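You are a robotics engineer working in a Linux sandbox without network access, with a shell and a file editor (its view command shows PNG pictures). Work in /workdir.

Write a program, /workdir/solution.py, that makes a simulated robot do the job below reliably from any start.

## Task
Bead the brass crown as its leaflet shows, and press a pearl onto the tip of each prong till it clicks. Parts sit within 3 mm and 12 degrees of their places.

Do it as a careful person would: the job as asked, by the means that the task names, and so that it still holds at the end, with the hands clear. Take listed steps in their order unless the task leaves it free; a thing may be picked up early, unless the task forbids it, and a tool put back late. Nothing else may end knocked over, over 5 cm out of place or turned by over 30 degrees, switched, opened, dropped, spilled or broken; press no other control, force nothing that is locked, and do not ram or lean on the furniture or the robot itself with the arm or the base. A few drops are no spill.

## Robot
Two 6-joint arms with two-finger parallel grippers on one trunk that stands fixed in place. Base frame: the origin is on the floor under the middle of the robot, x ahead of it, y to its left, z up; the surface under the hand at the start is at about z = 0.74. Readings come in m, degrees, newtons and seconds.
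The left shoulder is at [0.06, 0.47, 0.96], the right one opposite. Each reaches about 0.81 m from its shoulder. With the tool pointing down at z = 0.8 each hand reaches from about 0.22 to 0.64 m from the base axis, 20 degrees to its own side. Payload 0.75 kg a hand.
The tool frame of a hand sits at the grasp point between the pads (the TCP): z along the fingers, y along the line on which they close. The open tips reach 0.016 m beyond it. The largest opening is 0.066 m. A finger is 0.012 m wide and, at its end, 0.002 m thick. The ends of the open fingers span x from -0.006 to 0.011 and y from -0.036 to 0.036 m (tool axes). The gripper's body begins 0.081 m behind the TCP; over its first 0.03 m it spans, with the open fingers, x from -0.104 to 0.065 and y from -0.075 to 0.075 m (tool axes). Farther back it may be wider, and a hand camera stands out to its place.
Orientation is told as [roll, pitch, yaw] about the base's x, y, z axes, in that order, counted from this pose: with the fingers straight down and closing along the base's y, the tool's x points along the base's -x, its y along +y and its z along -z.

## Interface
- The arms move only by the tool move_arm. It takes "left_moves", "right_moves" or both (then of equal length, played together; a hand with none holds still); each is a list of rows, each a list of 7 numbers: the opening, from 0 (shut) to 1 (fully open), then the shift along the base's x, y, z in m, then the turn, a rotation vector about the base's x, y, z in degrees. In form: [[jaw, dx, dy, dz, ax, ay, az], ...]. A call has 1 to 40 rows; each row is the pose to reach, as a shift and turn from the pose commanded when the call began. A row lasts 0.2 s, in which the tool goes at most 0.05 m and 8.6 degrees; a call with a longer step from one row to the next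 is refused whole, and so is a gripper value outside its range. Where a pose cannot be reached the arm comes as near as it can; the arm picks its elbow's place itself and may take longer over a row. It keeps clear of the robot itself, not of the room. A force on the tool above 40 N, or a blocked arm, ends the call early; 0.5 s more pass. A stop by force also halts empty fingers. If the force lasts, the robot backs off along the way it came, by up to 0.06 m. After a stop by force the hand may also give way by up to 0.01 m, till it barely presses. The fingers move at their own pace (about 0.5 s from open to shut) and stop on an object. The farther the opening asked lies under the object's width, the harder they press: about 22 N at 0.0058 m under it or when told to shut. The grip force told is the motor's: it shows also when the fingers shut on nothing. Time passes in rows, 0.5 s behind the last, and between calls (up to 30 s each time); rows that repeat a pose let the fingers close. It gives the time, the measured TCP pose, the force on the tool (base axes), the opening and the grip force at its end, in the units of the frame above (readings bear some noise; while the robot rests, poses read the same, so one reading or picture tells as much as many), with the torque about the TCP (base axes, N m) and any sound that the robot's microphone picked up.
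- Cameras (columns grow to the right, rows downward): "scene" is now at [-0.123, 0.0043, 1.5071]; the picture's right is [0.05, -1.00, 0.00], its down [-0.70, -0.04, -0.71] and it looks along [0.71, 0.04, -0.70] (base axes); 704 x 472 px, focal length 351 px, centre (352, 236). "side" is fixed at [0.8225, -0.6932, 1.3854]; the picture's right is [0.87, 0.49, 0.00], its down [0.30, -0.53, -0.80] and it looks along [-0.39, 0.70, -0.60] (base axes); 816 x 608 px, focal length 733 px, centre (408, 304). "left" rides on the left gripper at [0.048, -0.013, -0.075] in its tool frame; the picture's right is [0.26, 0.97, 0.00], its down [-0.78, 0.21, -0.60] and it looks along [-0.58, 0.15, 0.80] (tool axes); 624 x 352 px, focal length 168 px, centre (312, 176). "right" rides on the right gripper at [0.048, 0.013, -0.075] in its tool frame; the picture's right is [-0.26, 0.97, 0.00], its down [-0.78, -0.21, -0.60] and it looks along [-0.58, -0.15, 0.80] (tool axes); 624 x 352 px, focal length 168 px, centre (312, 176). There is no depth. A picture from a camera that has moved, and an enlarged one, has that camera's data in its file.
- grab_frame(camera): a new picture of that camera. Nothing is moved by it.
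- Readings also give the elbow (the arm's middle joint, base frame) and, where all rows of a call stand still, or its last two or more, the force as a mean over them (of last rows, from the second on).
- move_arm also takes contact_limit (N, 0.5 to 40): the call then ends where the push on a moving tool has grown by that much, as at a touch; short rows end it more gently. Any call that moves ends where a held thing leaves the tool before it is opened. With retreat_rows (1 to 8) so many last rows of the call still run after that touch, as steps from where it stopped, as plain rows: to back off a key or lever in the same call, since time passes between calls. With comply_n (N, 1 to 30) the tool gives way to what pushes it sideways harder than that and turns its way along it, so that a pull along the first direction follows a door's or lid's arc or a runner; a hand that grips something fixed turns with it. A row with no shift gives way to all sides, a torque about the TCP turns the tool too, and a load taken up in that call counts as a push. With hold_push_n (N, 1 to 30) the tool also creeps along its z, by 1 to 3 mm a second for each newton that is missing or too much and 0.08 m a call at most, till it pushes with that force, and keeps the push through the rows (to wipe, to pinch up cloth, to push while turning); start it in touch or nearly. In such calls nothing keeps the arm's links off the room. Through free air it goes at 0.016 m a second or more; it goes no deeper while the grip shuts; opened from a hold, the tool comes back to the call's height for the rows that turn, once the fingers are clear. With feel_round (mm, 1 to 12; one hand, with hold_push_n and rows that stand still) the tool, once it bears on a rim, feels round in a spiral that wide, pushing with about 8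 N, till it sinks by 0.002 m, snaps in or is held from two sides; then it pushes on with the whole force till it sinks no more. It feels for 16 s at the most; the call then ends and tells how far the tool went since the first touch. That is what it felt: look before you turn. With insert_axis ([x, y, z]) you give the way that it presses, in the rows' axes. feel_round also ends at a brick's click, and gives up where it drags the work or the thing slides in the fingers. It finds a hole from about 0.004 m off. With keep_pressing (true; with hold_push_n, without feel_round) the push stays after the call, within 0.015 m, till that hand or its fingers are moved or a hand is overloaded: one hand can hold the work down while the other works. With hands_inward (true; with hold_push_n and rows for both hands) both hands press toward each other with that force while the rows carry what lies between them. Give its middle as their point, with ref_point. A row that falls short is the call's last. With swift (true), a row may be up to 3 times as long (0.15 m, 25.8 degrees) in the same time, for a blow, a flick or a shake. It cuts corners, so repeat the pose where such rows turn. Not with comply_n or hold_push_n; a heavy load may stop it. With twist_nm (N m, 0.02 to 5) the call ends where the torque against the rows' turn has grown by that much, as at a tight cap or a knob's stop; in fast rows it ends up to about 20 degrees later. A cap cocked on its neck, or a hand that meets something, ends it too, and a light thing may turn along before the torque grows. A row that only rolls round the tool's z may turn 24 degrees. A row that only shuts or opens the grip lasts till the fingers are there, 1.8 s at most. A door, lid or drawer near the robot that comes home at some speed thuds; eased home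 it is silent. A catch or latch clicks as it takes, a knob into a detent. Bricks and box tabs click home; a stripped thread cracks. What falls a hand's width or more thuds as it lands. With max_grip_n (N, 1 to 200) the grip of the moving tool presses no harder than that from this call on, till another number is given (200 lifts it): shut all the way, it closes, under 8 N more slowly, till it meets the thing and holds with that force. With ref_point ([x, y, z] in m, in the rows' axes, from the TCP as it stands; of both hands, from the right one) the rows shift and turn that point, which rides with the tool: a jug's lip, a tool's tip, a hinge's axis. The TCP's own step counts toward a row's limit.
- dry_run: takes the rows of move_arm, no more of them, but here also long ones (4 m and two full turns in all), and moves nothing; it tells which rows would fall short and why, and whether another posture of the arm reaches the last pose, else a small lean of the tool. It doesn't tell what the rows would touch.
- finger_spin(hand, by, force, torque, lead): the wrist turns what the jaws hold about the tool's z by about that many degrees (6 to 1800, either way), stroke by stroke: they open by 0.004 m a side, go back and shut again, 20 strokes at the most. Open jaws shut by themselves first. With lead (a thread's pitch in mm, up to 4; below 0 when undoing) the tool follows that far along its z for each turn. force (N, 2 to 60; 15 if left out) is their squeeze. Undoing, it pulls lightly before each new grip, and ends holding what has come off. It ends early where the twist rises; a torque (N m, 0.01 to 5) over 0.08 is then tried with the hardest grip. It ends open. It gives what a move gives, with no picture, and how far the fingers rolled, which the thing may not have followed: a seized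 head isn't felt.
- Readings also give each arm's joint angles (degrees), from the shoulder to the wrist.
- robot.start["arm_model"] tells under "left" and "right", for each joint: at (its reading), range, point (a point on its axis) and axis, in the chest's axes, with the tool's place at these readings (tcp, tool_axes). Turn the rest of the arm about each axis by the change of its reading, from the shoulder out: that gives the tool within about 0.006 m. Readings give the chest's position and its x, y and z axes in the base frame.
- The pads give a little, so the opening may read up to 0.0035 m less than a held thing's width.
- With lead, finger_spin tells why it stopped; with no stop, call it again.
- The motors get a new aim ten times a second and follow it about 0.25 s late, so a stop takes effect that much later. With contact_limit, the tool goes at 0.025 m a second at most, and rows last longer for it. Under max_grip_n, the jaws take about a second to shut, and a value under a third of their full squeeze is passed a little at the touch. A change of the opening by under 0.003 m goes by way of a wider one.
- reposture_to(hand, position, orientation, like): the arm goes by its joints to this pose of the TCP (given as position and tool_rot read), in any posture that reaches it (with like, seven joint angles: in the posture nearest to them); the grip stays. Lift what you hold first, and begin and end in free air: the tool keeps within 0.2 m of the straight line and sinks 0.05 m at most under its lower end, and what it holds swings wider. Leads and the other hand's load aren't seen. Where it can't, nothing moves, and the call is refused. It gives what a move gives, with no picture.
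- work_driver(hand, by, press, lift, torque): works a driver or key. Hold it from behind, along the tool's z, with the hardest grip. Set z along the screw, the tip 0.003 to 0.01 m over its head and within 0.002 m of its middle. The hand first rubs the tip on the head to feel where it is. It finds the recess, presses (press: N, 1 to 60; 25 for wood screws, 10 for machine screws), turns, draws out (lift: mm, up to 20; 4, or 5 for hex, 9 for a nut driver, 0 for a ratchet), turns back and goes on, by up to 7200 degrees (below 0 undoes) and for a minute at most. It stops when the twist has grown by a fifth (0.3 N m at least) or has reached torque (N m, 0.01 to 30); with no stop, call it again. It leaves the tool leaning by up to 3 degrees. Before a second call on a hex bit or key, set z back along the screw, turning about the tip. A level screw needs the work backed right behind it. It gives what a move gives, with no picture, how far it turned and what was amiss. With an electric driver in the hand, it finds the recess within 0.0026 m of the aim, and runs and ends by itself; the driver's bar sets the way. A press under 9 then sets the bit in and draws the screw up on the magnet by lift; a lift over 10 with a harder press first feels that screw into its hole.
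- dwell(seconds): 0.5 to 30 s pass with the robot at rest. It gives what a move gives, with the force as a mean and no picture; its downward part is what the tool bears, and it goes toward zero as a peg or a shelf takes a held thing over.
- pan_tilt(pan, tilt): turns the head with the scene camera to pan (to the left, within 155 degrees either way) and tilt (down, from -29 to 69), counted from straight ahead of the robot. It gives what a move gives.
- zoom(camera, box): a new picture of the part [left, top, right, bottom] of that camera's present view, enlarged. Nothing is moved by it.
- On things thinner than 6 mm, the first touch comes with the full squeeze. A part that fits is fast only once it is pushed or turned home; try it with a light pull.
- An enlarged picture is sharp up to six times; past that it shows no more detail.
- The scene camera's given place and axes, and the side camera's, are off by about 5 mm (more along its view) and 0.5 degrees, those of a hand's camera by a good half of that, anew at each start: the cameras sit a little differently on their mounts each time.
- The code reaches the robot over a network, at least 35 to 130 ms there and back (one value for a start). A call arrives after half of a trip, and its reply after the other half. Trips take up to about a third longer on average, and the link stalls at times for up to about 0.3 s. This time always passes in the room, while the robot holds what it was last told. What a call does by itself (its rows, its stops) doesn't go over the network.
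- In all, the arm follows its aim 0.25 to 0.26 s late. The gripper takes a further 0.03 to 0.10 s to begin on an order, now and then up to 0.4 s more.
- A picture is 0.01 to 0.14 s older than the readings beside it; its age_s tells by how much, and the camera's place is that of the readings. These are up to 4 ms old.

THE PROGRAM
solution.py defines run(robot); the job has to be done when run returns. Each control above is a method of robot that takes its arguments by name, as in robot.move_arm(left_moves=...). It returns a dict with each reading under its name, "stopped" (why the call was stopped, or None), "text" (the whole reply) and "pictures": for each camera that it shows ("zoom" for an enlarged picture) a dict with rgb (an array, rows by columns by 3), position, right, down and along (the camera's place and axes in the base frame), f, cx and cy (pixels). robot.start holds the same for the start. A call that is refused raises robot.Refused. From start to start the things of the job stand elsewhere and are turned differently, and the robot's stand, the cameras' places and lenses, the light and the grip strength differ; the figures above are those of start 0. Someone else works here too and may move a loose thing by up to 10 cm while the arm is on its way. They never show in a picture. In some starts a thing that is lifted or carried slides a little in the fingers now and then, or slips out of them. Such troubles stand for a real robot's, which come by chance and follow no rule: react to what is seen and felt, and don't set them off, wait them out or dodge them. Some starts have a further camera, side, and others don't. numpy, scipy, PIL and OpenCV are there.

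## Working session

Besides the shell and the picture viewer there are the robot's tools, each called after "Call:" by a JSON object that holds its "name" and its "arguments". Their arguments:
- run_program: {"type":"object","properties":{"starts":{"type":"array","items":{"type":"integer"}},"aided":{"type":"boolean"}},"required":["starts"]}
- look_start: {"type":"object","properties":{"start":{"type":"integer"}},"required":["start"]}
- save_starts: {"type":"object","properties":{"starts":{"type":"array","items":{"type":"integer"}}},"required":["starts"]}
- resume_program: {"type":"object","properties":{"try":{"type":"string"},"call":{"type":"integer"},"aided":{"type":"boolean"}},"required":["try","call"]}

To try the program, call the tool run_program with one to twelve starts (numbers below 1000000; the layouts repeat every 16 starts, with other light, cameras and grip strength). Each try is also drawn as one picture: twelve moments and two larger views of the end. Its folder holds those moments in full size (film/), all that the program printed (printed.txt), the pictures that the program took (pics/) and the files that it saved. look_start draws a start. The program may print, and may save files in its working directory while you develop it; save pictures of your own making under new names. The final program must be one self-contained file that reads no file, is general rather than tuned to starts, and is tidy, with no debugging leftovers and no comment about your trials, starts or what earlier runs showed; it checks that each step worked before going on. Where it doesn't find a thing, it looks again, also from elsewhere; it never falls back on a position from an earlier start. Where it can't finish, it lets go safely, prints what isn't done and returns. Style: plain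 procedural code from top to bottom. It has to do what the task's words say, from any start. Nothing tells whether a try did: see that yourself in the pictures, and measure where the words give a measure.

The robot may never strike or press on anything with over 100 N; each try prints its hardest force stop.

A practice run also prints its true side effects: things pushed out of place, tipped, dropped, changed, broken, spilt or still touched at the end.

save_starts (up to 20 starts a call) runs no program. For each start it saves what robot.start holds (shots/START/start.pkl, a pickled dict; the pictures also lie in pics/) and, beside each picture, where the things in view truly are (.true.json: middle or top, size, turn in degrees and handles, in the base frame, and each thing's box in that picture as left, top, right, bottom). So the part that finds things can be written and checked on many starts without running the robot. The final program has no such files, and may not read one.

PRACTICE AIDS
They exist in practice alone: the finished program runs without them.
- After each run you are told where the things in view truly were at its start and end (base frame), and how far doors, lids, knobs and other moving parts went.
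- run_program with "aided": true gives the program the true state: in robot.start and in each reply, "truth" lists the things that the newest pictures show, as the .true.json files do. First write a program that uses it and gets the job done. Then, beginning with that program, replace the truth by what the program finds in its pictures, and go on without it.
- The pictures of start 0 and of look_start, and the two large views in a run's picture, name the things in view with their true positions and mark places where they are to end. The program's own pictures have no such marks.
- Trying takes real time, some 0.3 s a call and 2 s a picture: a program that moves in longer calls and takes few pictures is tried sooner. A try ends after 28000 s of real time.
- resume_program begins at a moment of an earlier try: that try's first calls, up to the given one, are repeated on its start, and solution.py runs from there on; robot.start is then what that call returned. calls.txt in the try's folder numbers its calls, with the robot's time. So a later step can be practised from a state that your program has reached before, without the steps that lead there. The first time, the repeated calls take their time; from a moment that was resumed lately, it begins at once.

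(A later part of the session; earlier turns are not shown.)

```bash
cd /workdir; cat src/p6_job.py
```

```text
# ---------------------------------------------------------------- picking up and setting down

def locate(cell, arm, kind, foot, reach, enough):
    """The axes and the foot of a loose part near this place, as the hand sees it, or None.

    It counts as upright if the share of its outline that fits an upright part is enough.
    """
    view = snap(cell, arm["name"], foot + UP * part_height(kind) / 2, reach + part_radius(kind) + 0.004)
    hide_hand(view, arm)
    guesses = [(np.eye(3), foot)]
    for colour in ("pearl", "shaded pearl") if kind == "pearl" else (kind,):
        guesses.append(slide(view, part_outline, (kind, colour), guesses[0], reach)[0])
    pose, share = max((fit_part(view, kind, guess) for guess in guesses), key=lambda fitted: fitted[1])
    if 0.15 < share < enough:
        pose, share = fit_stance(view, kind, pose[1])
        say("stance", kind, pose[0][:, 2], share)  #dbg
    inner = project(view, pose[1] + 0.6 * part_body(kind) + 0.2 * part_height(kind) * UP)
    likeness = sample(view["maps"]["white" if kind == "pearl" else kind], inner[None]).mean()
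    note("locate", kind=kind, guess=foot, foot=pose[1], share=share, likeness=likeness)  #dbg
    return pose if share > 0.25 and likeness > 0.4 else None


def expected_error(cell, arm, place):
    """How far from the head's map this hand will find a place, going by the places it has seen."""
    places, errors = np.array([(cell["stand"], np.zeros(3))] + arm["errors"]).transpose(1, 0, 2)
    weights = 1 / (np.sum((places - place)**2, axis=1) + 0.05**2)**2
    return weights @ errors / weights.sum()


def holding(arm, kind):
    return arm["jaw"] == 0 and abs(arm["gap"] - 2 * part_radius(kind) + 0.001) < 0.004


def laden(arm):
    return arm["jaw"] == 0 and arm["gap"] > 0.003


def hover(cell, grip, height, jaw=None):
    """Bring a hand to this height over the place of a grip."""
    arm = grip["arm"]
    travel(cell, arm, shifted(arm, grip["joints"], expected_error(cell, arm, grip["foot"]) + height * UP), jaw)


def reach_for(cell, part, grip):
    """Lead the open fingers around a part by sight. Gives its foot as the hand sees it, or None."""
    arm, kind = grip["arm"], part["kind"]
    foot = part["foot"] + expected_error(cell, arm, part["foot"])
    hover(cell, grip, 0.033, grip["jaw"])
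    for reach in (part["doubt"], 0.008, 0.008, 0.008, 0.008, 0.008):
        seen = locate(cell, arm, kind, foot, reach, 0 if kind == "pearl" else 0.4)
        if seen is None:
            cell["empty"].append(part["foot"])
            return None
        foot, part["upright"] = seen[1], seen[0][2, 2] > 0.9
        goal, directions = foot + grip["offset"], hand_directions(arm)
        error = goal - toe_of(arm)
        say("see", kind, directions @ error)  #dbg
        if error[2] > -0.008:
            settle(cell, arm, goal, directions, (0.001, 0.0005, 0.0009), tries=4)
            say("before grip", directions @ (goal - toe_of(arm)))  #dbg
            if np.all(np.abs(directions @ (goal - toe_of(arm))) < (0.0022, 0.0017, 0.0022)):
                return foot
        elif np.linalg.norm(error[:2]) > 0.003:
            move(cell, arm, [shifted(arm, arm["now"], error + 0.024 * UP)], pace=0.012)
        else:
            glide(cell, arm, error + 0.002 * UP, 0.005)
    return None


def take_hold(cell, part, grip):
    """Shut the fingers on a part. Gives where its foot lies from the toe, in the hand's axes, or None."""
    arm = grip["arm"]
    foot = reach_for(cell, part, grip)
    if foot is not None:
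        arm["errors"].append((part["foot"], foot - part["foot"]))
        set_jaw(cell, arm, 0, rows=4)
        say("gap", arm["gap"])  #dbg
        if holding(arm, part["kind"]):
            toe, axes = hand_pose(arm, arm["now"])
            cell["parts"] = [other for other in cell["parts"] if other is not part]
            return axes.T @ (foot - toe) * [1, 0, 1]
        set_jaw(cell, arm, grip["jaw"])
    cell["failed"].append((part["foot"], arm["name"], grip["heading"]))
    return None


def held_middle(arm, kind, held):
    toe, axes = hand_pose(arm, arm["now"])
    return toe + axes @ held + UP * part_height(kind) / 2


def let_go(cell, arm, jaw):
    """Open the fingers a little and draw them back the way they point."""
    set_jaw(cell, arm, jaw, rows=4)
    move(cell, arm, [shifted(arm, arm["now"], 0.01 * UP - 0.02 * hand_pose(arm, arm["now"])[1][:, 2])], pace=0.008)


def touch_down(cell, arm, steps=8):
    """Lower the hand till the ground stops it or what it holds, and ease off."""
    for _ in range(steps):
        height, gap = toe_of(arm)[2], arm["gap"]
        glide(cell, arm, -0.006 * UP, 0.002)
        say("lowered", toe_of(arm)[2] - height)  #dbg
        if height - toe_of(arm)[2] < 0.002 or gap - arm["gap"] > 0.004:
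            break
    set_jaw(cell, arm, arm["jaw"], rows=2)


def pick_up(cell, part, grip):
    """Take hold of a part and lift it. One that doesn't come up is let go again."""
    held = take_hold(cell, part, grip)
    if held is None or glide(cell, grip["arm"], 0.016 * UP, 0.005):
        return held
    touch_down(cell, grip["arm"])
    let_go(cell, grip["arm"], grip["jaw"])
    return None


def set_down(cell, part, grip):
    """Carry the held part to a place on the table and leave it there."""
    arm = grip["arm"]
    hover(cell, grip, 0.012)
    if laden(arm):
        touch_down(cell, arm)
    if not laden(arm):
        return False
    let_go(cell, arm, grip["jaw"])
    part.update(foot=grip["foot"], relayed=part.get("relayed", 0) + 1)
    cell["parts"].insert(0, part)
    return True


def look_round(cell, arm, part):
    """Look at a part from all sides. Gives its axes if it is seen to lie on its side, else None."""
    kind, foot = part["kind"], part["foot"] + expected_error(cell, arm, part["foot"])
    for heading in bearing(arm, foot) + np.array([0, 45, 90, 130, -45, -90, -130]):
        behind = part["foot"] - 0.04 * turn(2, np.radians(heading))[:, 0]
        grip = cheapest(make_grip(arm, kind, behind + height * UP, heading, 44, 0.015, obstacles(cell))
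                        for height in (0.008, 0.016, 0.024))
        if grip["cost"] > 2:
            continue
        hover(cell, grip, 0.01, grip["jaw"])
        seen = locate(cell, arm, kind, foot, 0.025, 1)
        if seen is not None and seen[0][2, 2] < 0.9:
            part["foot"] = part["foot"] + (seen[1] - foot) * [1, 1, 0]
            return seen[0]
    return None


def put_aside(cell, part, take):
    """Set the held part down on a free spot, facing a new way, and turn it upright if it lies on its side."""
    arm, walls, old = take["arm"], obstacles(cell), take["heading"] + np.array([-40, -20, 0, 20])
    leave = cheapest([best_grip(arm, part["kind"], spot, take["tilt"], walls, (0.005,), old)
                      for spot in free_spots(walls, [0.42, 0.25 * arm["side"], TABLE])[:20]] + [dearer(take, 100)])
    for turns_left in (3, 2, 1, 0):
        axes = look_round(cell, arm, part) if set_down(cell, part, leave) and turns_left else None
        plan = NO_WAY if axes is None else plan_righting(cell, part, axes)
        say("RIGHTING", plan["cost"], part["foot"], *[plan[k][j] for k in ("take", "leave") for j in ("heading", "tilt") if plan["cost"] < np.inf])  #dbg
        if plan["cost"] > 15 or pick_up(cell, part, plan["take"]) is None:
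            return
        leave = plan["leave"]


def sight_held(cell, arm, kind, held):
    """From a picture, where the held part's foot now lies from the toe and how far its top leans ahead."""
    toe, axes = hand_pose(arm, arm["now"])
    view = snap(cell, arm["name"], held_middle(arm, kind, held), 0.025)
    (_, foot), _ = fit_part(view, kind, (np.eye(3), toe + axes @ held), (3, 1, 0.3))
    return axes.T @ (foot - toe), 0 if kind == "pearl" else lean_of(view, kind, foot, axes[:, 1])


def slipping(arm, kind, first, held):
    """Whether the held part has crept far on the pads, or near to their front edge."""
    middle = held + hand_pose(arm, arm["now"])[1].T @ UP * part_height(kind) / 2
    return not holding(arm, kind) or np.linalg.norm(held - first) > 0.0045 or middle[0] < -0.01


def draw_off_pin(cell, arm, kind, held):
    """Pull gently upward till the hand bears no load. Gives the part's lean, or None where it slips or stays."""
    first = held = sight_held(cell, arm, kind, held)[0]
    if slipping(arm, kind, first, held):
        return None
    raised = shifted(arm, arm["now"], 0.012 * UP)
    play(cell, arm, [raised + lead(arm, raised, 0)])
    for seconds in [1] * 4 + [2] * 4 + [4] * 8 + [8] * 5 + [15] * 30:
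        reply = cell["robot"].dwell(seconds=seconds)
        take_readings(cell, reply)
        held, lean = sight_held(cell, arm, kind, held)
        say("hang", seconds, "h %.1f" % (1000 * (toe_of(arm) - hand_pose(arm, raised)[0])[2] + 12), "F %.1f" % reply[arm["name"] + "_mean force"][2], "slip", held - first, "lean", lean, "gap", arm["gap"])  #dbg
        if slipping(arm, kind, first, held):
            break
        if seconds == 15 and reply[arm["name"] + "_mean force"][2] > -0.3:
            return lean
    return None


def loosen(cell, plan):
    """Draw a part off the pin that it may be caught on, and stand it upright beside it."""
    take, kind = plan["take"], plan["part"]["kind"]
    arm = take["arm"]
    cell["loosened"].append(kind)
    limit_grip(cell, arm, plan["force"])
    held = take_hold(cell, plan["part"], take)
    lean = None if held is None else draw_off_pin(cell, arm, kind, held)
    if lean is not None:
        toe, axes = hand_pose(arm, arm["now"])
        middle, upright = held_middle(arm, kind, held), spin(-np.radians(lean) * (abs(lean) > 6) * axes[:, 1])
        move(cell, arm, [posture_near(arm, arm["now"], middle + upright @ (toe - middle) + 0.003 * UP, upright @ axes)])
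        glide(cell, arm, plan["leave"]["foot"] - take["foot"], 0.004)
        say("shifted", lean, sight_held(cell, arm, kind, held))  #dbg
        touch_down(cell, arm)
    let_go(cell, arm, take["jaw"])
    limit_grip(cell, arm, FULL_GRIP)


def return_tray(cell, name):
    """Take a tray that has followed a caught part by its rim, and slide it back to its place."""
    for _ in range(3):
        survey(cell)
        say("TRAY", cell["trays"][name][1] - cell["homes"][name][1], "%.0f" % np.degrees(yaw_of(cell["homes"][name][0].T @ cell["trays"][name][0])))  #dbg
        plan = plan_return(cell, name) if strayed(cell, name, 0.018, 9) else NO_WAY
        if plan["cost"] == np.inf:
            return
        take, arm = plan["take"], plan["take"]["arm"]
        hover(cell, take, 0.015, take["jaw"])
        touch_down(cell, arm)
        set_jaw(cell, arm, 0, rows=4)
        say("RIM", take["foot"], "%d %d %.1f" % (take["heading"], take["tilt"], plan["cost"]), arm["gap"], toe_of(arm))  #dbg
        snap(cell, arm["name"], toe_of(arm), 0.05)  #dbg
        if 0.004 < arm["gap"] < 0.012:
            toe, _ = hand_pose(arm, take["joints"])
            move(cell, arm, [shifted(arm, plan["leave"]["joints"], toe_of(arm) - toe)], pace=0.005)
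        let_go(cell, arm, take["jaw"])


# ---------------------------------------------------------------- threading

def hide_threaded(cell, view, crown):
    for kind, foot in threaded(cell, crown):
        hide(view, 1.1 * part_body(kind) + foot)


def sight_prong(cell, arm, load):
    """From one picture, update where the part lies in the hand and where the crown stands."""
    if not holding(arm, load["kind"]):
        return False
    kind, crown = load["kind"], load["crown"]
    toe, axes = hand_pose(arm, arm["now"])
    cups = crown[1] + CUPS[np.abs(np.arange(7) - np.clip(load["prong"], 2, 4)) <= 2] @ crown[0].T
    lens = camera(cell, arm["name"])
    cups = cups[(cups - lens["eye"]) @ lens["axes"][:, 2] > 0.06]
    view = snap(cell, arm["name"], np.vstack([cups - 0.01 * UP, toe]), 0.018)
    (_, foot), share = fit_part(view, kind, (np.eye(3), toe + axes @ load["held"]), (3, 1, 0.3), sizes=(0,))
    note("track", foot=foot, share=share, shift=axes.T @ (foot - toe) - load["held"])  #dbg
    hide_hand(view, arm)
    hide(view, part_body(kind) + foot)
    hide_threaded(cell, view, crown)
    crown = find_crown(view, crown, 0.012)
    if share < 0.28 or crown is None:
        say("NO SIGHT", share, crown is None)  #dbg
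        return False
    load.update(held=axes.T @ (foot - toe), crown=crown)
    return True


def from_tip(arm, load):
    """How far the held part's foot is ahead of its prong's tip, beside it and above it."""
    toe, axes = hand_pose(arm, arm["now"])
    return hand_directions(arm) @ (toe + axes @ load["held"] - prong_tip(load["crown"], load["prong"]))


def line_up(cell, arm, load, ahead):
    """Bring the held part over its prong's tip by sight, so far ahead of it."""
    for _ in range(6):
        if not sight_prong(cell, arm, load):
            return False
        say("over", from_tip(arm, load), "held", load["held"])  #dbg
        error, directions = np.array([ahead, 0, 0.003]) - from_tip(arm, load), hand_directions(arm)
        settled = settle(cell, arm, toe_of(arm) + error @ directions, directions, (0.0005, 0.0005, 0.0012))
        if settled and np.linalg.norm(error) < 0.0025:
            say("aligned", from_tip(arm, load))  #dbg
            return True
    return False


def clicked(cell):
    return "snap" in cell["heard"] or "click" in cell["heard"]


def lower_onto_tip(cell, arm, load):
    """Lower the held part gently. Tells whether the prong's tip is then inside it."""
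    for depth in (0.004 if load["kind"] == "pearl" else 0.005, 0.006):
        glide(cell, arm, -UP * (from_tip(arm, load)[2] + depth), 0.002)
        if clicked(cell):
            say("clicked on the way")  #dbg
            return True
        if not sight_prong(cell, arm, load):
            return False
        offset = from_tip(arm, load)
        say("lowered", offset, "held", load["held"])  #dbg
        if offset[2] > -0.0018 or np.linalg.norm(offset[:2]) > 0.003:
            return False
        if offset[2] < -0.0034:
            return True
    return False


def start_on_prong(cell, arm, load):
    """Get the prong's tip into the held part. After a miss, aim a little nearer or farther."""
    for ahead in (0, -0.0012, 0.0012):
        if not line_up(cell, arm, load, ahead):
            break
        if lower_onto_tip(cell, arm, load):
            return True
        glide(cell, arm, UP * (0.006 - from_tip(arm, load)[2]), 0.003)
    glide(cell, arm, 0.012 * UP, 0.003)
    return False


def press_home(cell, arm, load):
    """Lean on the held pearl till it clicks. Swaying the hand straightens one that sits askew."""
    step = np.array([0, 0.2, 0, 0, 0, 0])
    for direction, angle in ((None, 0), (None, 0), (1, 8), (0, 6), (1, 14)):
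        if clicked(cell):
            break
        if direction is None:
            play(cell, arm, [arm["aim"] + step * k for k in (1, 2, 2)])
        else:
            sway(cell, arm, held_middle(arm, "pearl", load["held"]), hand_directions(arm)[direction], angle, 5)
        say("pressed", direction, angle, cell["heard"].strip(), cell["reply"][arm["name"] + "_force"])  #dbg
    set_jaw(cell, arm, 0, rows=2)
    return clicked(cell)


def comes_off(cell, arm, load):
    """Pull lightly at a pearl that gave no click. One that holds to its prong is lowered again."""
    glide(cell, arm, 0.007 * UP, 0.002)
    loose = sight_prong(cell, arm, load) and from_tip(arm, load)[2] > -0.0055
    say("NO CLICK", loose, from_tip(arm, load), load["held"])  #dbg
    glide(cell, arm, (0.014 if loose else -0.005) * UP, 0.002)
    return loose


def thread(cell, kind, grip, held, prong):
    """Put the held part onto a prong: a bead down to its seat, a pearl till it clicks."""
    arm, tip = grip["arm"], prong_tip(cell["crown"], prong)
    load = dict(kind=kind, held=held, prong=prong, crown=cell["crown"])
    travel(cell, arm, shifted(arm, grip["joints"], tip + 0.012 * UP - grip["foot"]))
    cell["heard"] = ""
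    if not start_on_prong(cell, arm, load):
        return False
    if kind != "pearl":
        glide(cell, arm, UP * min(grip["foot"][2] - tip[2] - from_tip(arm, load)[2], -0.003), 0.003)
    elif not press_home(cell, arm, load):
        if comes_off(cell, arm, load):
            return False
        cell["unclicked"].append(prong)
    let_go(cell, arm, grip["jaw"])
    cell["stacks"][prong].append(kind)
    return True


# ---------------------------------------------------------------- the job

def get_ready(cell):
    """Calibrate the cameras and the hands against the crown. Each gets several views to do it from."""
    for arm in cell["arms"].values():
        found = any(calibrate_fingers(cell, arm, tilt) for tilt in (15, 25, 5, 35))
        move(cell, arm, [rest_posture(arm)])
        if not found:
            return False
    if not any(calibrate_head(cell, tilt) for tilt in (48, 42, 54)):
        return False
    survey(cell)
    return all(any(calibrate_hand(cell, cell["arms"][name], tilt) for tilt in (38, 46, 32))
               for name in ("right", "left"))


def inspect_crown(cell):
    """Find the crown anew from the head. Gives the prongs whose top part isn't seen on them."""
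    for arm in cell["arms"].values():
        rest(cell, arm)
    for reach in (0.012, 0.12):
        view = snap(cell, "scene", cell["crown"][1], 0.08 + reach)
        hide_threaded(cell, view, cell["crown"])
        seen = find_crown(view, cell["crown"], reach)
        if seen is not None:
            break
    else:
        return [prong for prong, stack in enumerate(cell["stacks"]) if stack]
    cell["crown"] = turn(2, yaw_of(seen[0])), onto_level(view, project(view, seen[1]), TABLE + CUP_HEIGHT)
    bare = []
    for prong, stack in enumerate(cell["stacks"]):
        for kind in stack[-1:]:
            spots = seat(seen, prong, stack[:-1]) + 0.4 * part_body(kind) + 0.3 * part_height(kind) * UP
            likeness = sample(view["maps"]["white" if kind == "pearl" else kind], project(view, spots)[None]).mean()
            note("inspect", prong=prong, kind=kind, likeness=likeness)  #dbg
            if likeness < 0.3:
                say("NOT SEEN", prong, kind, likeness)  #dbg
                bare.append(prong)
    return bare


def take_stock(cell):
    """Look over the crown and the table. A part that lies about instead of on its prong is wanted again."""
    bare = inspect_crown(cell)
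    survey(cell)
    cell["unseen"] = []
    for prong in bare:
        if surplus(cell, cell["parts"], cell["stacks"][prong][-1]) > 0:
            cell["stacks"][prong].pop()
        else:
            cell["unseen"].append(prong)


def carry_out(cell, plan):
    """Make one planned move. Tells whether the part is surely where it was to go."""
    part, arm = plan["part"], plan["take"]["arm"]
    say("PLAN", arm["name"], part["kind"], part["foot"], plan.get("prong", plan["leave"]["foot"]), "tilt", plan["take"]["tilt"], "room", plan["take"]["room"], plan["leave"]["room"], "pinned %.0f" % plan["take"]["heading"] if "tray" in plan else "")  #dbg
    note("plan", plan={k: ({a: b for a, b in v.items() if a != "arm"} if isinstance(v, dict) else v) for k, v in plan.items()}, hand=arm["name"])  #dbg
    if "tray" in plan:
        loosen(cell, plan)
        return_tray(cell, plan["tray"])
        return False
    held = pick_up(cell, part, plan["take"])
    if held is None:
        return False
    if part["upright"] and "prong" not in plan:
        return set_down(cell, part, plan["leave"])
    if part["upright"] and thread(cell, part["kind"], plan["leave"], held, plan["prong"]):
        return True
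    if laden(arm):
        put_aside(cell, part, plan["take"])
    return False


def open_places(cell, number):
    """What the leaflet's step with this number still wants, by prong."""
    return {prong: kind for prong, kind in STEPS[number].items()
            if len(cell["stacks"][prong]) < sum(prong in step for step in STEPS[:number + 1])}


def follow_leaflet(cell):
    """Work through the steps in their order, taking stock after each step and after each doubtful move."""
    doubts = idle = 0
    while doubts <= 12 and idle <= 2:
        number = next((number for number in range(len(STEPS)) if open_places(cell, number)), None)
        if number is None:
            return
        plan = plan_next(cell, open_places(cell, number))
        idle = idle + 1 if plan["cost"] == np.inf else 0
        sure = not idle and carry_out(cell, plan)
        if not sure: say("SETBACK", doubts + 1, plan["cost"], "loosening" * ("tray" in plan))  #dbg
        if not sure or not open_places(cell, number):
            take_stock(cell)
        if not sure and "tray" not in plan:
            doubts += 1
            search_by_hand(cell)


def run(robot):
    cell = dict(robot=robot, arms={name: new_arm(robot.start, name) for name in SIDES},
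                stacks=[[] for _ in CUPS], busy=None, heard="", trays={}, homes={},
                failed=[], empty=[], loosened=[], unseen=[], unclicked=[])
    take_readings(cell, robot.start)
    try:
        if get_ready(cell):
            follow_leaflet(cell)
    except robot.Refused as refusal:
        print(f"Stopped, as a call was refused: {refusal}")
    for arm in cell["arms"].values():
        if laden(arm):
            touch_down(cell, arm, 30)
            let_go(cell, arm, 0.4)
        rest(cell, arm)
    undone = [f"no {kind} on prong {prong + 1}" for number in range(len(STEPS))
              for prong, kind in open_places(cell, number).items()]
    undone += [f"the top part isn't seen on prong {prong + 1}" for prong in cell["unseen"]]
    undone += [f"the pearl on prong {prong + 1} hasn't clicked" for prong in cell["unclicked"]]
    undone += [f"the {name} tray isn't back in its place" for name in cell["trays"] if strayed(cell, name, 0.05, 30)]
    print("Not done: " + "; ".join(undone) if undone else "The crown is beaded and every pearl is pressed home.")
```

```bash
cd /workdir; cat src/p2_vision.py
```

```text
# ---------------------------------------------------------------- pictures

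def picture_axes(picture):
    u, _, v = np.linalg.svd(np.array([picture["right"], picture["down"], picture["along"]]).T)
    return u @ v


def camera(cell, name):
    """The calibrated pose and the lens of a camera as it stands now."""
    if name == "scene":
        return dict(cell["head"])
    arm = cell["arms"][name]
    toe, axes = hand_pose(arm, arm["now"])
    return dict(arm["optics"], eye=toe + axes @ (arm["eye"] - arm["toe"]), axes=axes @ arm["lens"])


def project(view, points):
    local = (points - view["eye"]) @ view["axes"]
    return view["f"] * local[..., :2] / np.maximum(local[..., 2:], 1e-3) + view["centre"]


def pixels_per_mm(view, points):
    return view["f"] / np.maximum((points - view["eye"]) @ view["axes"][:, 2], 1e-3) / 1000


def onto_level(view, pixels, height):
    """Where the rays through these pixels meet a level plane."""
    flat = (pixels - view["centre"]) / view["f"]
    rays = np.concatenate([flat, np.ones_like(flat[..., :1])], axis=-1) @ view["axes"].T
    return view["eye"] + rays * (height - view["eye"][2]) / np.minimum(rays[..., 2:], -1e-3)


def snap(cell, name, points, margin):
    """An enlarged picture that shows these points with a margin around them."""
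    whole = camera(cell, name)
    points = np.reshape(points, (-1, 3))
    pixels, pad = project(whole, points), 1000 * margin * pixels_per_mm(whole, points)[:, None]
    low, high, size = (pixels - pad).min(0), (pixels + pad).max(0), 2 * whole["centre"]
    span = size * np.clip(((high - low) / size).max(), 1 / 6, 1)
    low = np.clip((low + high - span) / 2, 0, size - span)
    reply = cell["robot"].zoom(camera=name, box=np.r_[low, low + span].tolist())
    take_readings(cell, reply)
    picture = reply["pictures"]["zoom"]
    view = dict(camera(cell, name), rgb=picture["rgb"], f=picture["f"],
                centre=np.array([picture["cx"], picture["cy"]]))
    note("snap", name=name, view=dict(view, rgb=None), truth=reply.get("truth"), arm=dict(cell["arms"].get(name, {})), n=cell["robot"].n)  #dbg
    return prepared(view)


def ramp(values, low, high):
    return np.clip((values - low) / (high - low), 0, 1)


def prepared(view):
    """Add a smoothed picture, and maps of how much each pixel looks like each colour."""
    smooth = cv2.GaussianBlur(view["rgb"].astype(np.float32), (0, 0), 0.7)
    hue, sat, val = cv2.split(cv2.cvtColor(smooth / 255, cv2.COLOR_RGB2HSV))

    def tint(middle, half, soft):
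        return ramp(-np.abs((hue - middle + 180) % 360 - 180), -half - soft, -half)

    glare = ramp(val, 0.93, 0.99)
    view["smooth"] = smooth
    view["hidden"] = np.zeros(hue.shape, np.float32)
    view["maps"] = {
        "brass": np.maximum(tint(49, 13, 6) * ramp(sat + 0.25 * ramp(val, 0.9, 1), 0.27, 0.42),
                            tint(55, 15, 10) * ramp(val, 0.96, 0.99)),
        "red": tint(354, 14, 10) * ramp(sat, 0.2, 0.55),
        "green": tint(142, 26, 14) * ramp(sat, 0.2, 0.5),
        "blue": tint(222, 15, 12) * ramp(sat, 0.25, 0.62),
        "yellow": tint(52, 10, 8) * ramp(sat * (1 + glare), 0.2, 0.55),
        "orange": tint(23, 8, 6) * ramp(sat, 0.55, 0.7),
        "purple": tint(277, 22, 8) * ramp(sat, 0.25, 0.4),
        "teal": tint(185, 14, 6) * ramp(sat, 0.36, 0.5),
        "wood": tint(29 + 10 * glare, 11 + 10 * glare, 6) * ramp(sat * (1 + 0.5 * glare), 0.2, 0.32),
        "white": ramp(-sat, -0.36, -0.2) * ramp(val, 0.3, 0.45),
        "blank": ramp(smooth.min(2), 244, 252),
        "finger": 1.3 * ramp(-np.log(val + 0.05), 0.35, 1.5) * ramp(-sat, -0.4, -0.25),
        "pearl": (smooth * np.float32([1, 1.05, 1.2])).min(2) / 25,
    }
    view["maps"]["shaded pearl"] = -view["maps"]["pearl"]
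    return view


def sample(image, pixels):
    pixels = (pixels - 0.5).astype(np.float32)
    return cv2.remap(image, pixels[..., 0], pixels[..., 1], cv2.INTER_LINEAR, borderMode=cv2.BORDER_REPLICATE)


def in_sight(view, pixels):
    height, width = view["hidden"].shape
    inside = np.all((pixels > 3) & (pixels < [width - 3, height - 3]), axis=-1)
    return inside & (sample(view["hidden"], pixels[None])[0] < 0.1)


def hide(view, body):
    """Mark the pixels of a convex body, so that no other outline is sought there."""
    hull = cv2.convexHull(project(view, body).clip(-5000, 5000).astype(np.int32))
    cv2.fillConvexPoly(view["hidden"], hull, 1.0)
    cv2.polylines(view["hidden"], [hull], True, 1.0, 7)


# ---------------------------------------------------------------- models and their outlines

def silhouette(view, body, pose, count):
    """Points along the outline of a convex body, and their outward normals in the picture."""
    pixels = project(view, body @ pose[0].T + pose[1])
    ring = cv2.convexHull(pixels.astype(np.float32), returnPoints=False)[:, 0]
    ring = np.r_[ring, ring[0]]
    sides = np.diff(pixels[ring], axis=0)
    run = np.r_[0, np.cumsum(np.linalg.norm(sides, axis=1))]
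    marks = (np.arange(count) + 0.5) / count * run[-1]
    points = np.column_stack([np.interp(marks, run, body[ring, k]) for k in range(3)])
    return points, unit(sides[np.searchsorted(run, marks) - 1][:, ::-1] * [1, -1])


def part_body(kind):
    """Points on a part's surface, counted from the middle of its underside."""
    heights, radii = np.array(PROFILES[kind]) / 1000
    angles = np.radians(np.arange(0, 360, 10))
    return np.column_stack([np.outer(radii, np.cos(angles)).ravel(), np.outer(radii, np.sin(angles)).ravel(),
                            np.repeat(heights, len(angles))])


def part_height(kind):
    return PROFILES[kind][0][-1] / 1000


def part_radius(kind):
    return max(PROFILES[kind][1]) / 1000


def part_waist(kind):
    return PROFILES[kind][0][np.argmax(PROFILES[kind][1])] / 1000


def part_outline(view, pose, looks):
    kind, colour = looks
    points, normals = silhouette(view, part_body(kind), pose, 72)
    return points, normals, np.full(len(points), colour)


def finger_bodies(gap):
    return [(FINGER + [0, gap / 2, 0]) * [1, side, 1] for side in (1, -1)]


def finger_outline(view, pose, gap):
    points, normals = map(np.vstack, zip(*[silhouette(view, body, pose, 220) for body in finger_bodies(gap)]))
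    near = points[:, 2] > -0.016
    return points[near], normals[near], np.full(near.sum(), "finger")


def crown_outline(view, pose, _=None):
    """Points on the edges of the crown's gems, band, cups and prongs."""
    eye = (view["eye"] - pose[1]) @ pose[0]
    pieces = []

    def add(points, outward, across, colour):
        pieces.append((points, outward, np.cross(outward, across), np.full(len(points), colour)))

    circle = np.radians(np.arange(0, 360, 30))
    for gem in range(72):
        out = -np.array([np.cos(np.radians(5 * gem)), np.sin(np.radians(5 * gem)), 0])
        middle = 0.07586 * out - 0.01494 * UP
        sight = unit(eye - middle)
        if sight @ out > 0.35:
            side = unit(np.cross(sight, UP))
            rim = np.outer(np.cos(circle), side) + np.outer(np.sin(circle), np.cross(sight, side))
            foot = 0.985 * unit(rim - np.outer(rim @ out, out)) + 0.172 * out
            edge = np.where((rim @ out > 0.172)[:, None], rim, foot)
            add(middle + 0.00215 * edge, rim, sight, ("red", "white", "green", "white")[gem % 4])
    angles = np.radians(np.arange(0, 360, 2.5))
    out = np.c_[np.cos(angles), np.sin(angles), 0 * angles]
    out = out[np.abs(angles[:, None] - PRONG_ANGLES).min(1) > 0.13]
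    facing = (unit((eye - RING * out)[:, :2]) * out[:, :2]).sum(1)
    add(0.07536 * out[facing > 0.3] - 0.0029 * UP, -out[facing > 0.3], UP, "brass")
    add(0.07623 * out[facing < -0.15] - 0.0029 * UP, out[facing < -0.15], UP, "brass")
    for cup, length in zip(CUPS, PRONG_LENGTHS):
        sight = unit(eye - cup)
        side = unit(np.cross(sight, UP))
        shaft = cup + np.outer(np.arange(0.007, length - 0.002, 0.0017), UP)
        for sign in (1, -1):
            add(shaft + sign * 0.0012 * side, np.tile(sign * side, (len(shaft), 1)), sight, "brass")
        add(np.tile(cup + (length - 0.00015) * UP, (2, 1)), np.tile(UP, (2, 1)), sight, "brass")
        arc = np.radians([-70, -55, -40, 40, 55, 70])
        rim = np.outer(np.cos(arc), np.cross(side, UP)) + np.outer(np.sin(arc), side)
        add(cup + 0.00575 * rim, rim, UP, "brass")
    points, outward, along, colours = map(np.concatenate, zip(*pieces))

    def in_picture(direction):
        return np.subtract(*project(view, np.array([points + 1e-4 * direction, points]) @ pose[0].T + pose[1]))

    normals = unit(in_picture(along)[:, ::-1] * [1, -1])
    return points, normals * np.sign((normals * in_picture(outward)).sum(1))[:, None], colours


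# ---------------------------------------------------------------- fitting models to pictures

def slide(view, outline, detail, pose, reach):
    """Slide a model across the picture to where most of its edges show. Gives pose and share."""
    points, normals, colours = outline(view, pose, detail)
    points = points @ pose[0].T + pose[1]
    scale = np.median(pixels_per_mm(view, points))
    step = max(1, round(0.5 * scale))
    span = int(1000 * reach * scale / step)
    height, width = np.array(view["hidden"].shape) // step
    spots = (project(view, points) // step).astype(int) + span
    usable = np.all((spots >= 0) & (spots < [width + 2 * span, height + 2 * span]), axis=1)
    sectors = np.round(np.arctan2(normals[:, 1], normals[:, 0]) / np.radians(45)) % 8
    grid = np.dstack(np.meshgrid(np.arange(width), np.arange(height))) + 0.5

    def small(image):
        return cv2.resize(image[:height * step, :width * step], (width, height), interpolation=cv2.INTER_AREA)

    scores = np.zeros((2 * span + 1, 2 * span + 1), np.float32)
    for colour, sector in sorted(set(zip(colours[usable], sectors[usable]))):
        likeness = small(view["maps"][colour])
        across = max(1.2, 0.8 * scale / step) * turn(2, np.radians(45 * sector))[:2, 0]
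        falls = np.clip(sample(likeness, grid - across) - sample(likeness, grid + across), 0, 1)
        falls = cv2.GaussianBlur(falls * (1 - small(view["hidden"])), (0, 0), 0.8)
        falls = np.pad(falls, 2 * span)
        for column, row in spots[usable & (colours == colour) & (sectors == sector)]:
            scores += falls[row:row + 2 * span + 1, column:column + 2 * span + 1]
    off = np.linspace(-1, 1, 2 * span + 1)**2
    row, column = np.unravel_index((scores * (1 - 0.25 * (off + off[:, None]))).argmax(), scores.shape)
    shift = np.array([column - span, row - span, 0]) * step / scale / 1000
    return (pose[0], pose[1] + view["axes"] @ shift), scores[row, column] / len(points)


def find_edges(view, pixels, normals, colours, reach, scale):
    """Seek each outline point's edge along its normal. Gives the edges and which were found."""
    offsets = np.arange(-max(2, round(reach * scale)), max(2, round(reach * scale)) + 0.01, 0.5)

    def along(image, shift, chosen=slice(None)):
        return sample(image, pixels[chosen, None] + normals[chosen, None] * (offsets[:, None] + shift))

    contrast = np.linalg.norm(along(view["smooth"], 0.5) - along(view["smooth"], -0.5), axis=2)
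    fall = np.zeros_like(contrast)
    for colour in set(colours):
        likeness, chosen = view["maps"][colour], colours == colour
        for depth in (max(2, 0.3 * scale), max(3, 0.7 * scale)):
            fall[chosen] += (along(likeness, -depth, chosen) - along(likeness, depth, chosen)) / 2
    scores = contrast * ramp(fall, 0.15, 0.5) * np.exp(-0.5 * (offsets / (offsets[-1] + 1))**2)
    each = np.arange(len(pixels))
    window = np.clip(scores.argmax(1), 2, len(offsets) - 3)[:, None] + np.arange(-2, 3)
    peak = np.clip(window[each, contrast[each[:, None], window].argmax(1)], 1, len(offsets) - 2)
    before, top, after = (contrast[each, peak + k] for k in (-1, 0, 1))
    between = np.clip(0.5 * (before - after) / np.minimum(before - 2 * top + after, -1e-6), -1, 1)
    edges = pixels + normals * (offsets[peak] + 0.5 * between)[:, None]
    return edges, (scores.max(1) > 3) & (top >= before) & (top >= after) & in_sight(view, edges)


def fit(view, outline, detail, pose, free_turn, reaches=(2.5, 1.8, 1.2, 0.8, 0.6)):
    """Draw a model onto the edges next to it, seeking them within so many millimetres.

    free_turn (degrees) is about how far it may turn. Gives the pose, the number of outline
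    points that lie on an edge, and the number that are in sight.
    """
    first = pose
    for reach in reaches:
        points, normals, colours = outline(view, pose, detail)
        placed = points @ pose[0].T + pose[1]
        pixels, scale = project(view, placed), np.median(pixels_per_mm(view, placed))
        edges, found = find_edges(view, pixels, normals, colours, reach, scale)
        if found.sum() < 12:
            return pose, 0, len(points)
        middle = placed[found].mean(0)
        turned = spin_between(first[0], pose[0])

        def misfit(x):
            moved = (placed[found] - middle) @ spin(x[:3]).T + middle + x[3:]
            return np.r_[((project(view, moved) - edges[found]) * normals[found]).sum(1), 50 * x[3:]]

        x, noise = np.zeros(6), max(0.45, 0.2 * reach * scale)
        slopes = np.column_stack([misfit(d) - misfit(x) for d in 1e-6 * np.eye(6)]) / 1e-6
        hold = np.eye(3, 6) / np.radians(free_turn)
        for _ in range(6):
            errors = misfit(x)
            weights = 1 / np.sqrt(1 + (errors / noise)**2)
            x = x - np.linalg.lstsq(np.vstack([slopes * weights[:, None], hold]),
                                    np.r_[errors * weights, hold[:, :3] @ (x[:3] + turned)], rcond=None)[0]
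        pose = spin(x[:3]) @ pose[0], spin(x[:3]) @ (pose[1] - middle) + middle + x[3:]
    good = np.abs(misfit(x)[:-3]) < max(1.0, 0.15 * scale)
    view["fit"] = dict(pixels=pixels, edges=edges[found], good=good, errors=misfit(x)[:-3])  #dbg
    return pose, int(good.sum()), int(in_sight(view, pixels).sum())


def find_crown(view, pose, reach):
    """The crown's pose from a rough guess, trying other distances and turns, or None."""
    sight = unit(pose[1] - view["eye"])
    best, best_share = None, 0.45
    for depth, roll in itertools.product((0, -0.012, 0.012), (0, -2.5, 2.5)):
        guess = spin(np.radians(roll) * sight) @ pose[0], pose[1] + depth * sight
        guess, _ = slide(view, crown_outline, None, guess, reach)
        guess, good, seen = fit(view, crown_outline, None, guess, 3, (4, 3, 2.5, 1.8, 1.2, 0.8, 0.6))
        if good > max(80, best_share * seen):
            best, best_share = guess, good / seen
        if best_share > 0.66:
            break
    note("crownfit", pose=best, share=best_share, seen=seen)  #dbg
    return best


def fit_part(view, kind, pose, reaches=(1.5, 0.6, 0.25), sizes=range(-8, 9)):
    """Shift and size a part's outline till it runs along an edge all round, however faint.

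    Gives the pose and the share of the visible outline that lies on an edge. Where a pearl meets
    a blank white ground no edge can show, and its outline counts half.
    """
    body, shades = part_body(kind), np.log(view["smooth"] + 30)
    for reach in reaches:
        points, normals = silhouette(view, body, pose, 120)
        points = points @ pose[0].T + pose[1]
        pixels, scale = project(view, points), pixels_per_mm(view, points).mean()
        step = max(reach * scale / 8, 0.1)
        offsets = step * np.arange(-40, 41)
        rays = pixels[:, None] + normals[:, None] * offsets[:, None]

        def change(width):
            return np.linalg.norm(sample(shades, rays + normals[:, None] * width / 2)
                                  - sample(shades, rays - normals[:, None] * width / 2), axis=2)

        slope = change(max(1.0, step))
        around = np.mean([np.roll(slope, round(k / step), 1) for k in (-2.5, -1.5, 1.5, 2.5)], axis=0)
        scores = np.clip((slope - 0.6 * around) / (slope + 0.03), 0, 1) * ramp(slope, 0, 0.06)
        if kind != "pearl":
            scores *= 1 - 0.7 * sample(view["maps"][kind], rays + normals[:, None] * max(2.5, 0.3 * scale))
        seen = in_sight(view, pixels)
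        if seen.sum() < 30:
            return pose, 0
        moves = np.array(list(itertools.product(range(-8, 9), range(-8, 9), sizes)))
        picks = np.rint(moves @ np.c_[normals, np.ones(120)][seen].T).astype(int) + 40
        totals = scores[np.flatnonzero(seen), picks].mean(1)
        weights = np.clip(totals - 0.97 * totals.max(), 0, None) + 1e-9 * (totals == totals.max())
        right, down, growth = step * weights @ moves / weights.sum()
        middle = points.mean(0)
        spot = project(view, middle) + [right, down]
        depth = (middle - view["eye"]) @ view["axes"][:, 2]
        depth /= 1 + growth / ((pixels - pixels.mean(0)) * normals).sum(1).mean()
        goal = view["eye"] + depth * view["axes"] @ np.r_[(spot - view["centre"]) / view["f"], 1]
        pose = pose[0], pose[1] + goal - middle
    view["scores"] = scores  #dbg
    lost = sample(view["maps"]["blank"], (pixels + 1.5 * scale * normals)[None, seen]).mean() * (kind == "pearl")
    return pose, totals.max() + min(lost / 2, totals.max())


def hole_contrast(view, kind, middle, way):
    """How much darker a part is where this way from its middle leaves it, than around there."""
    angles, sight = np.radians(np.arange(0, 360, 20)), unit(view["eye"] - middle)
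    across = unit(np.cross(way, sight))
    circle = np.outer(np.cos(angles), across) + np.outer(np.sin(angles), np.cross(way, across))
    rings = middle + (part_waist(kind) - 0.0009) * way + np.multiply.outer((0.0005, 0.0012, 0.0028, 0.0034), circle)
    shades = np.log(sample(view["smooth"], project(view, rings)).mean(2) + 10)
    return np.percentile(shades[2:], 30) - shades[:2].mean() if way @ sight > 0.25 else 0


def lean_of(view, kind, foot, axis):
    """By how many degrees a held bead is turned from upright about a level axis, going by its hole."""
    leans = np.arange(-40, 41, 2)
    contrasts = [hole_contrast(view, kind, foot + part_waist(kind) * UP, spin(np.radians(lean) * axis) @ UP)
                 for lean in leans]
    note("lean", contrasts=contrasts)  #dbg
    return leans[np.argmax(contrasts)] if max(contrasts) > 0.1 else 0


def fit_stance(view, kind, foot):
    """Like fit_part, for a part that may lie on its side. Its foot is told as if it stood upright."""
    waist, fits = part_waist(kind) * UP, []
    ends, tilts = ((-1,), range(50, 171, 20)) if kind == "pearl" else ((-1, 1), (50, 70, 90))
    for heading, tilt in [(0, 0), *itertools.product(range(0, 360, 15), tilts)]:
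        axes = turn(2, np.radians(heading)) @ turn(1, np.radians(tilt))
        (_, underside), share = fit_part(view, kind, (axes, foot + waist - axes @ waist))
        middle = underside + axes @ waist
        hole = max(hole_contrast(view, kind, middle, end * axes[:, 2]) for end in ends)
        fits.append((share + 0.5 * np.clip(hole, 0, 0.4) + 0.09 * (tilt == 0), (axes, middle - waist), share))
    return max(fits, key=lambda fitted: fitted[0])[1:]
```

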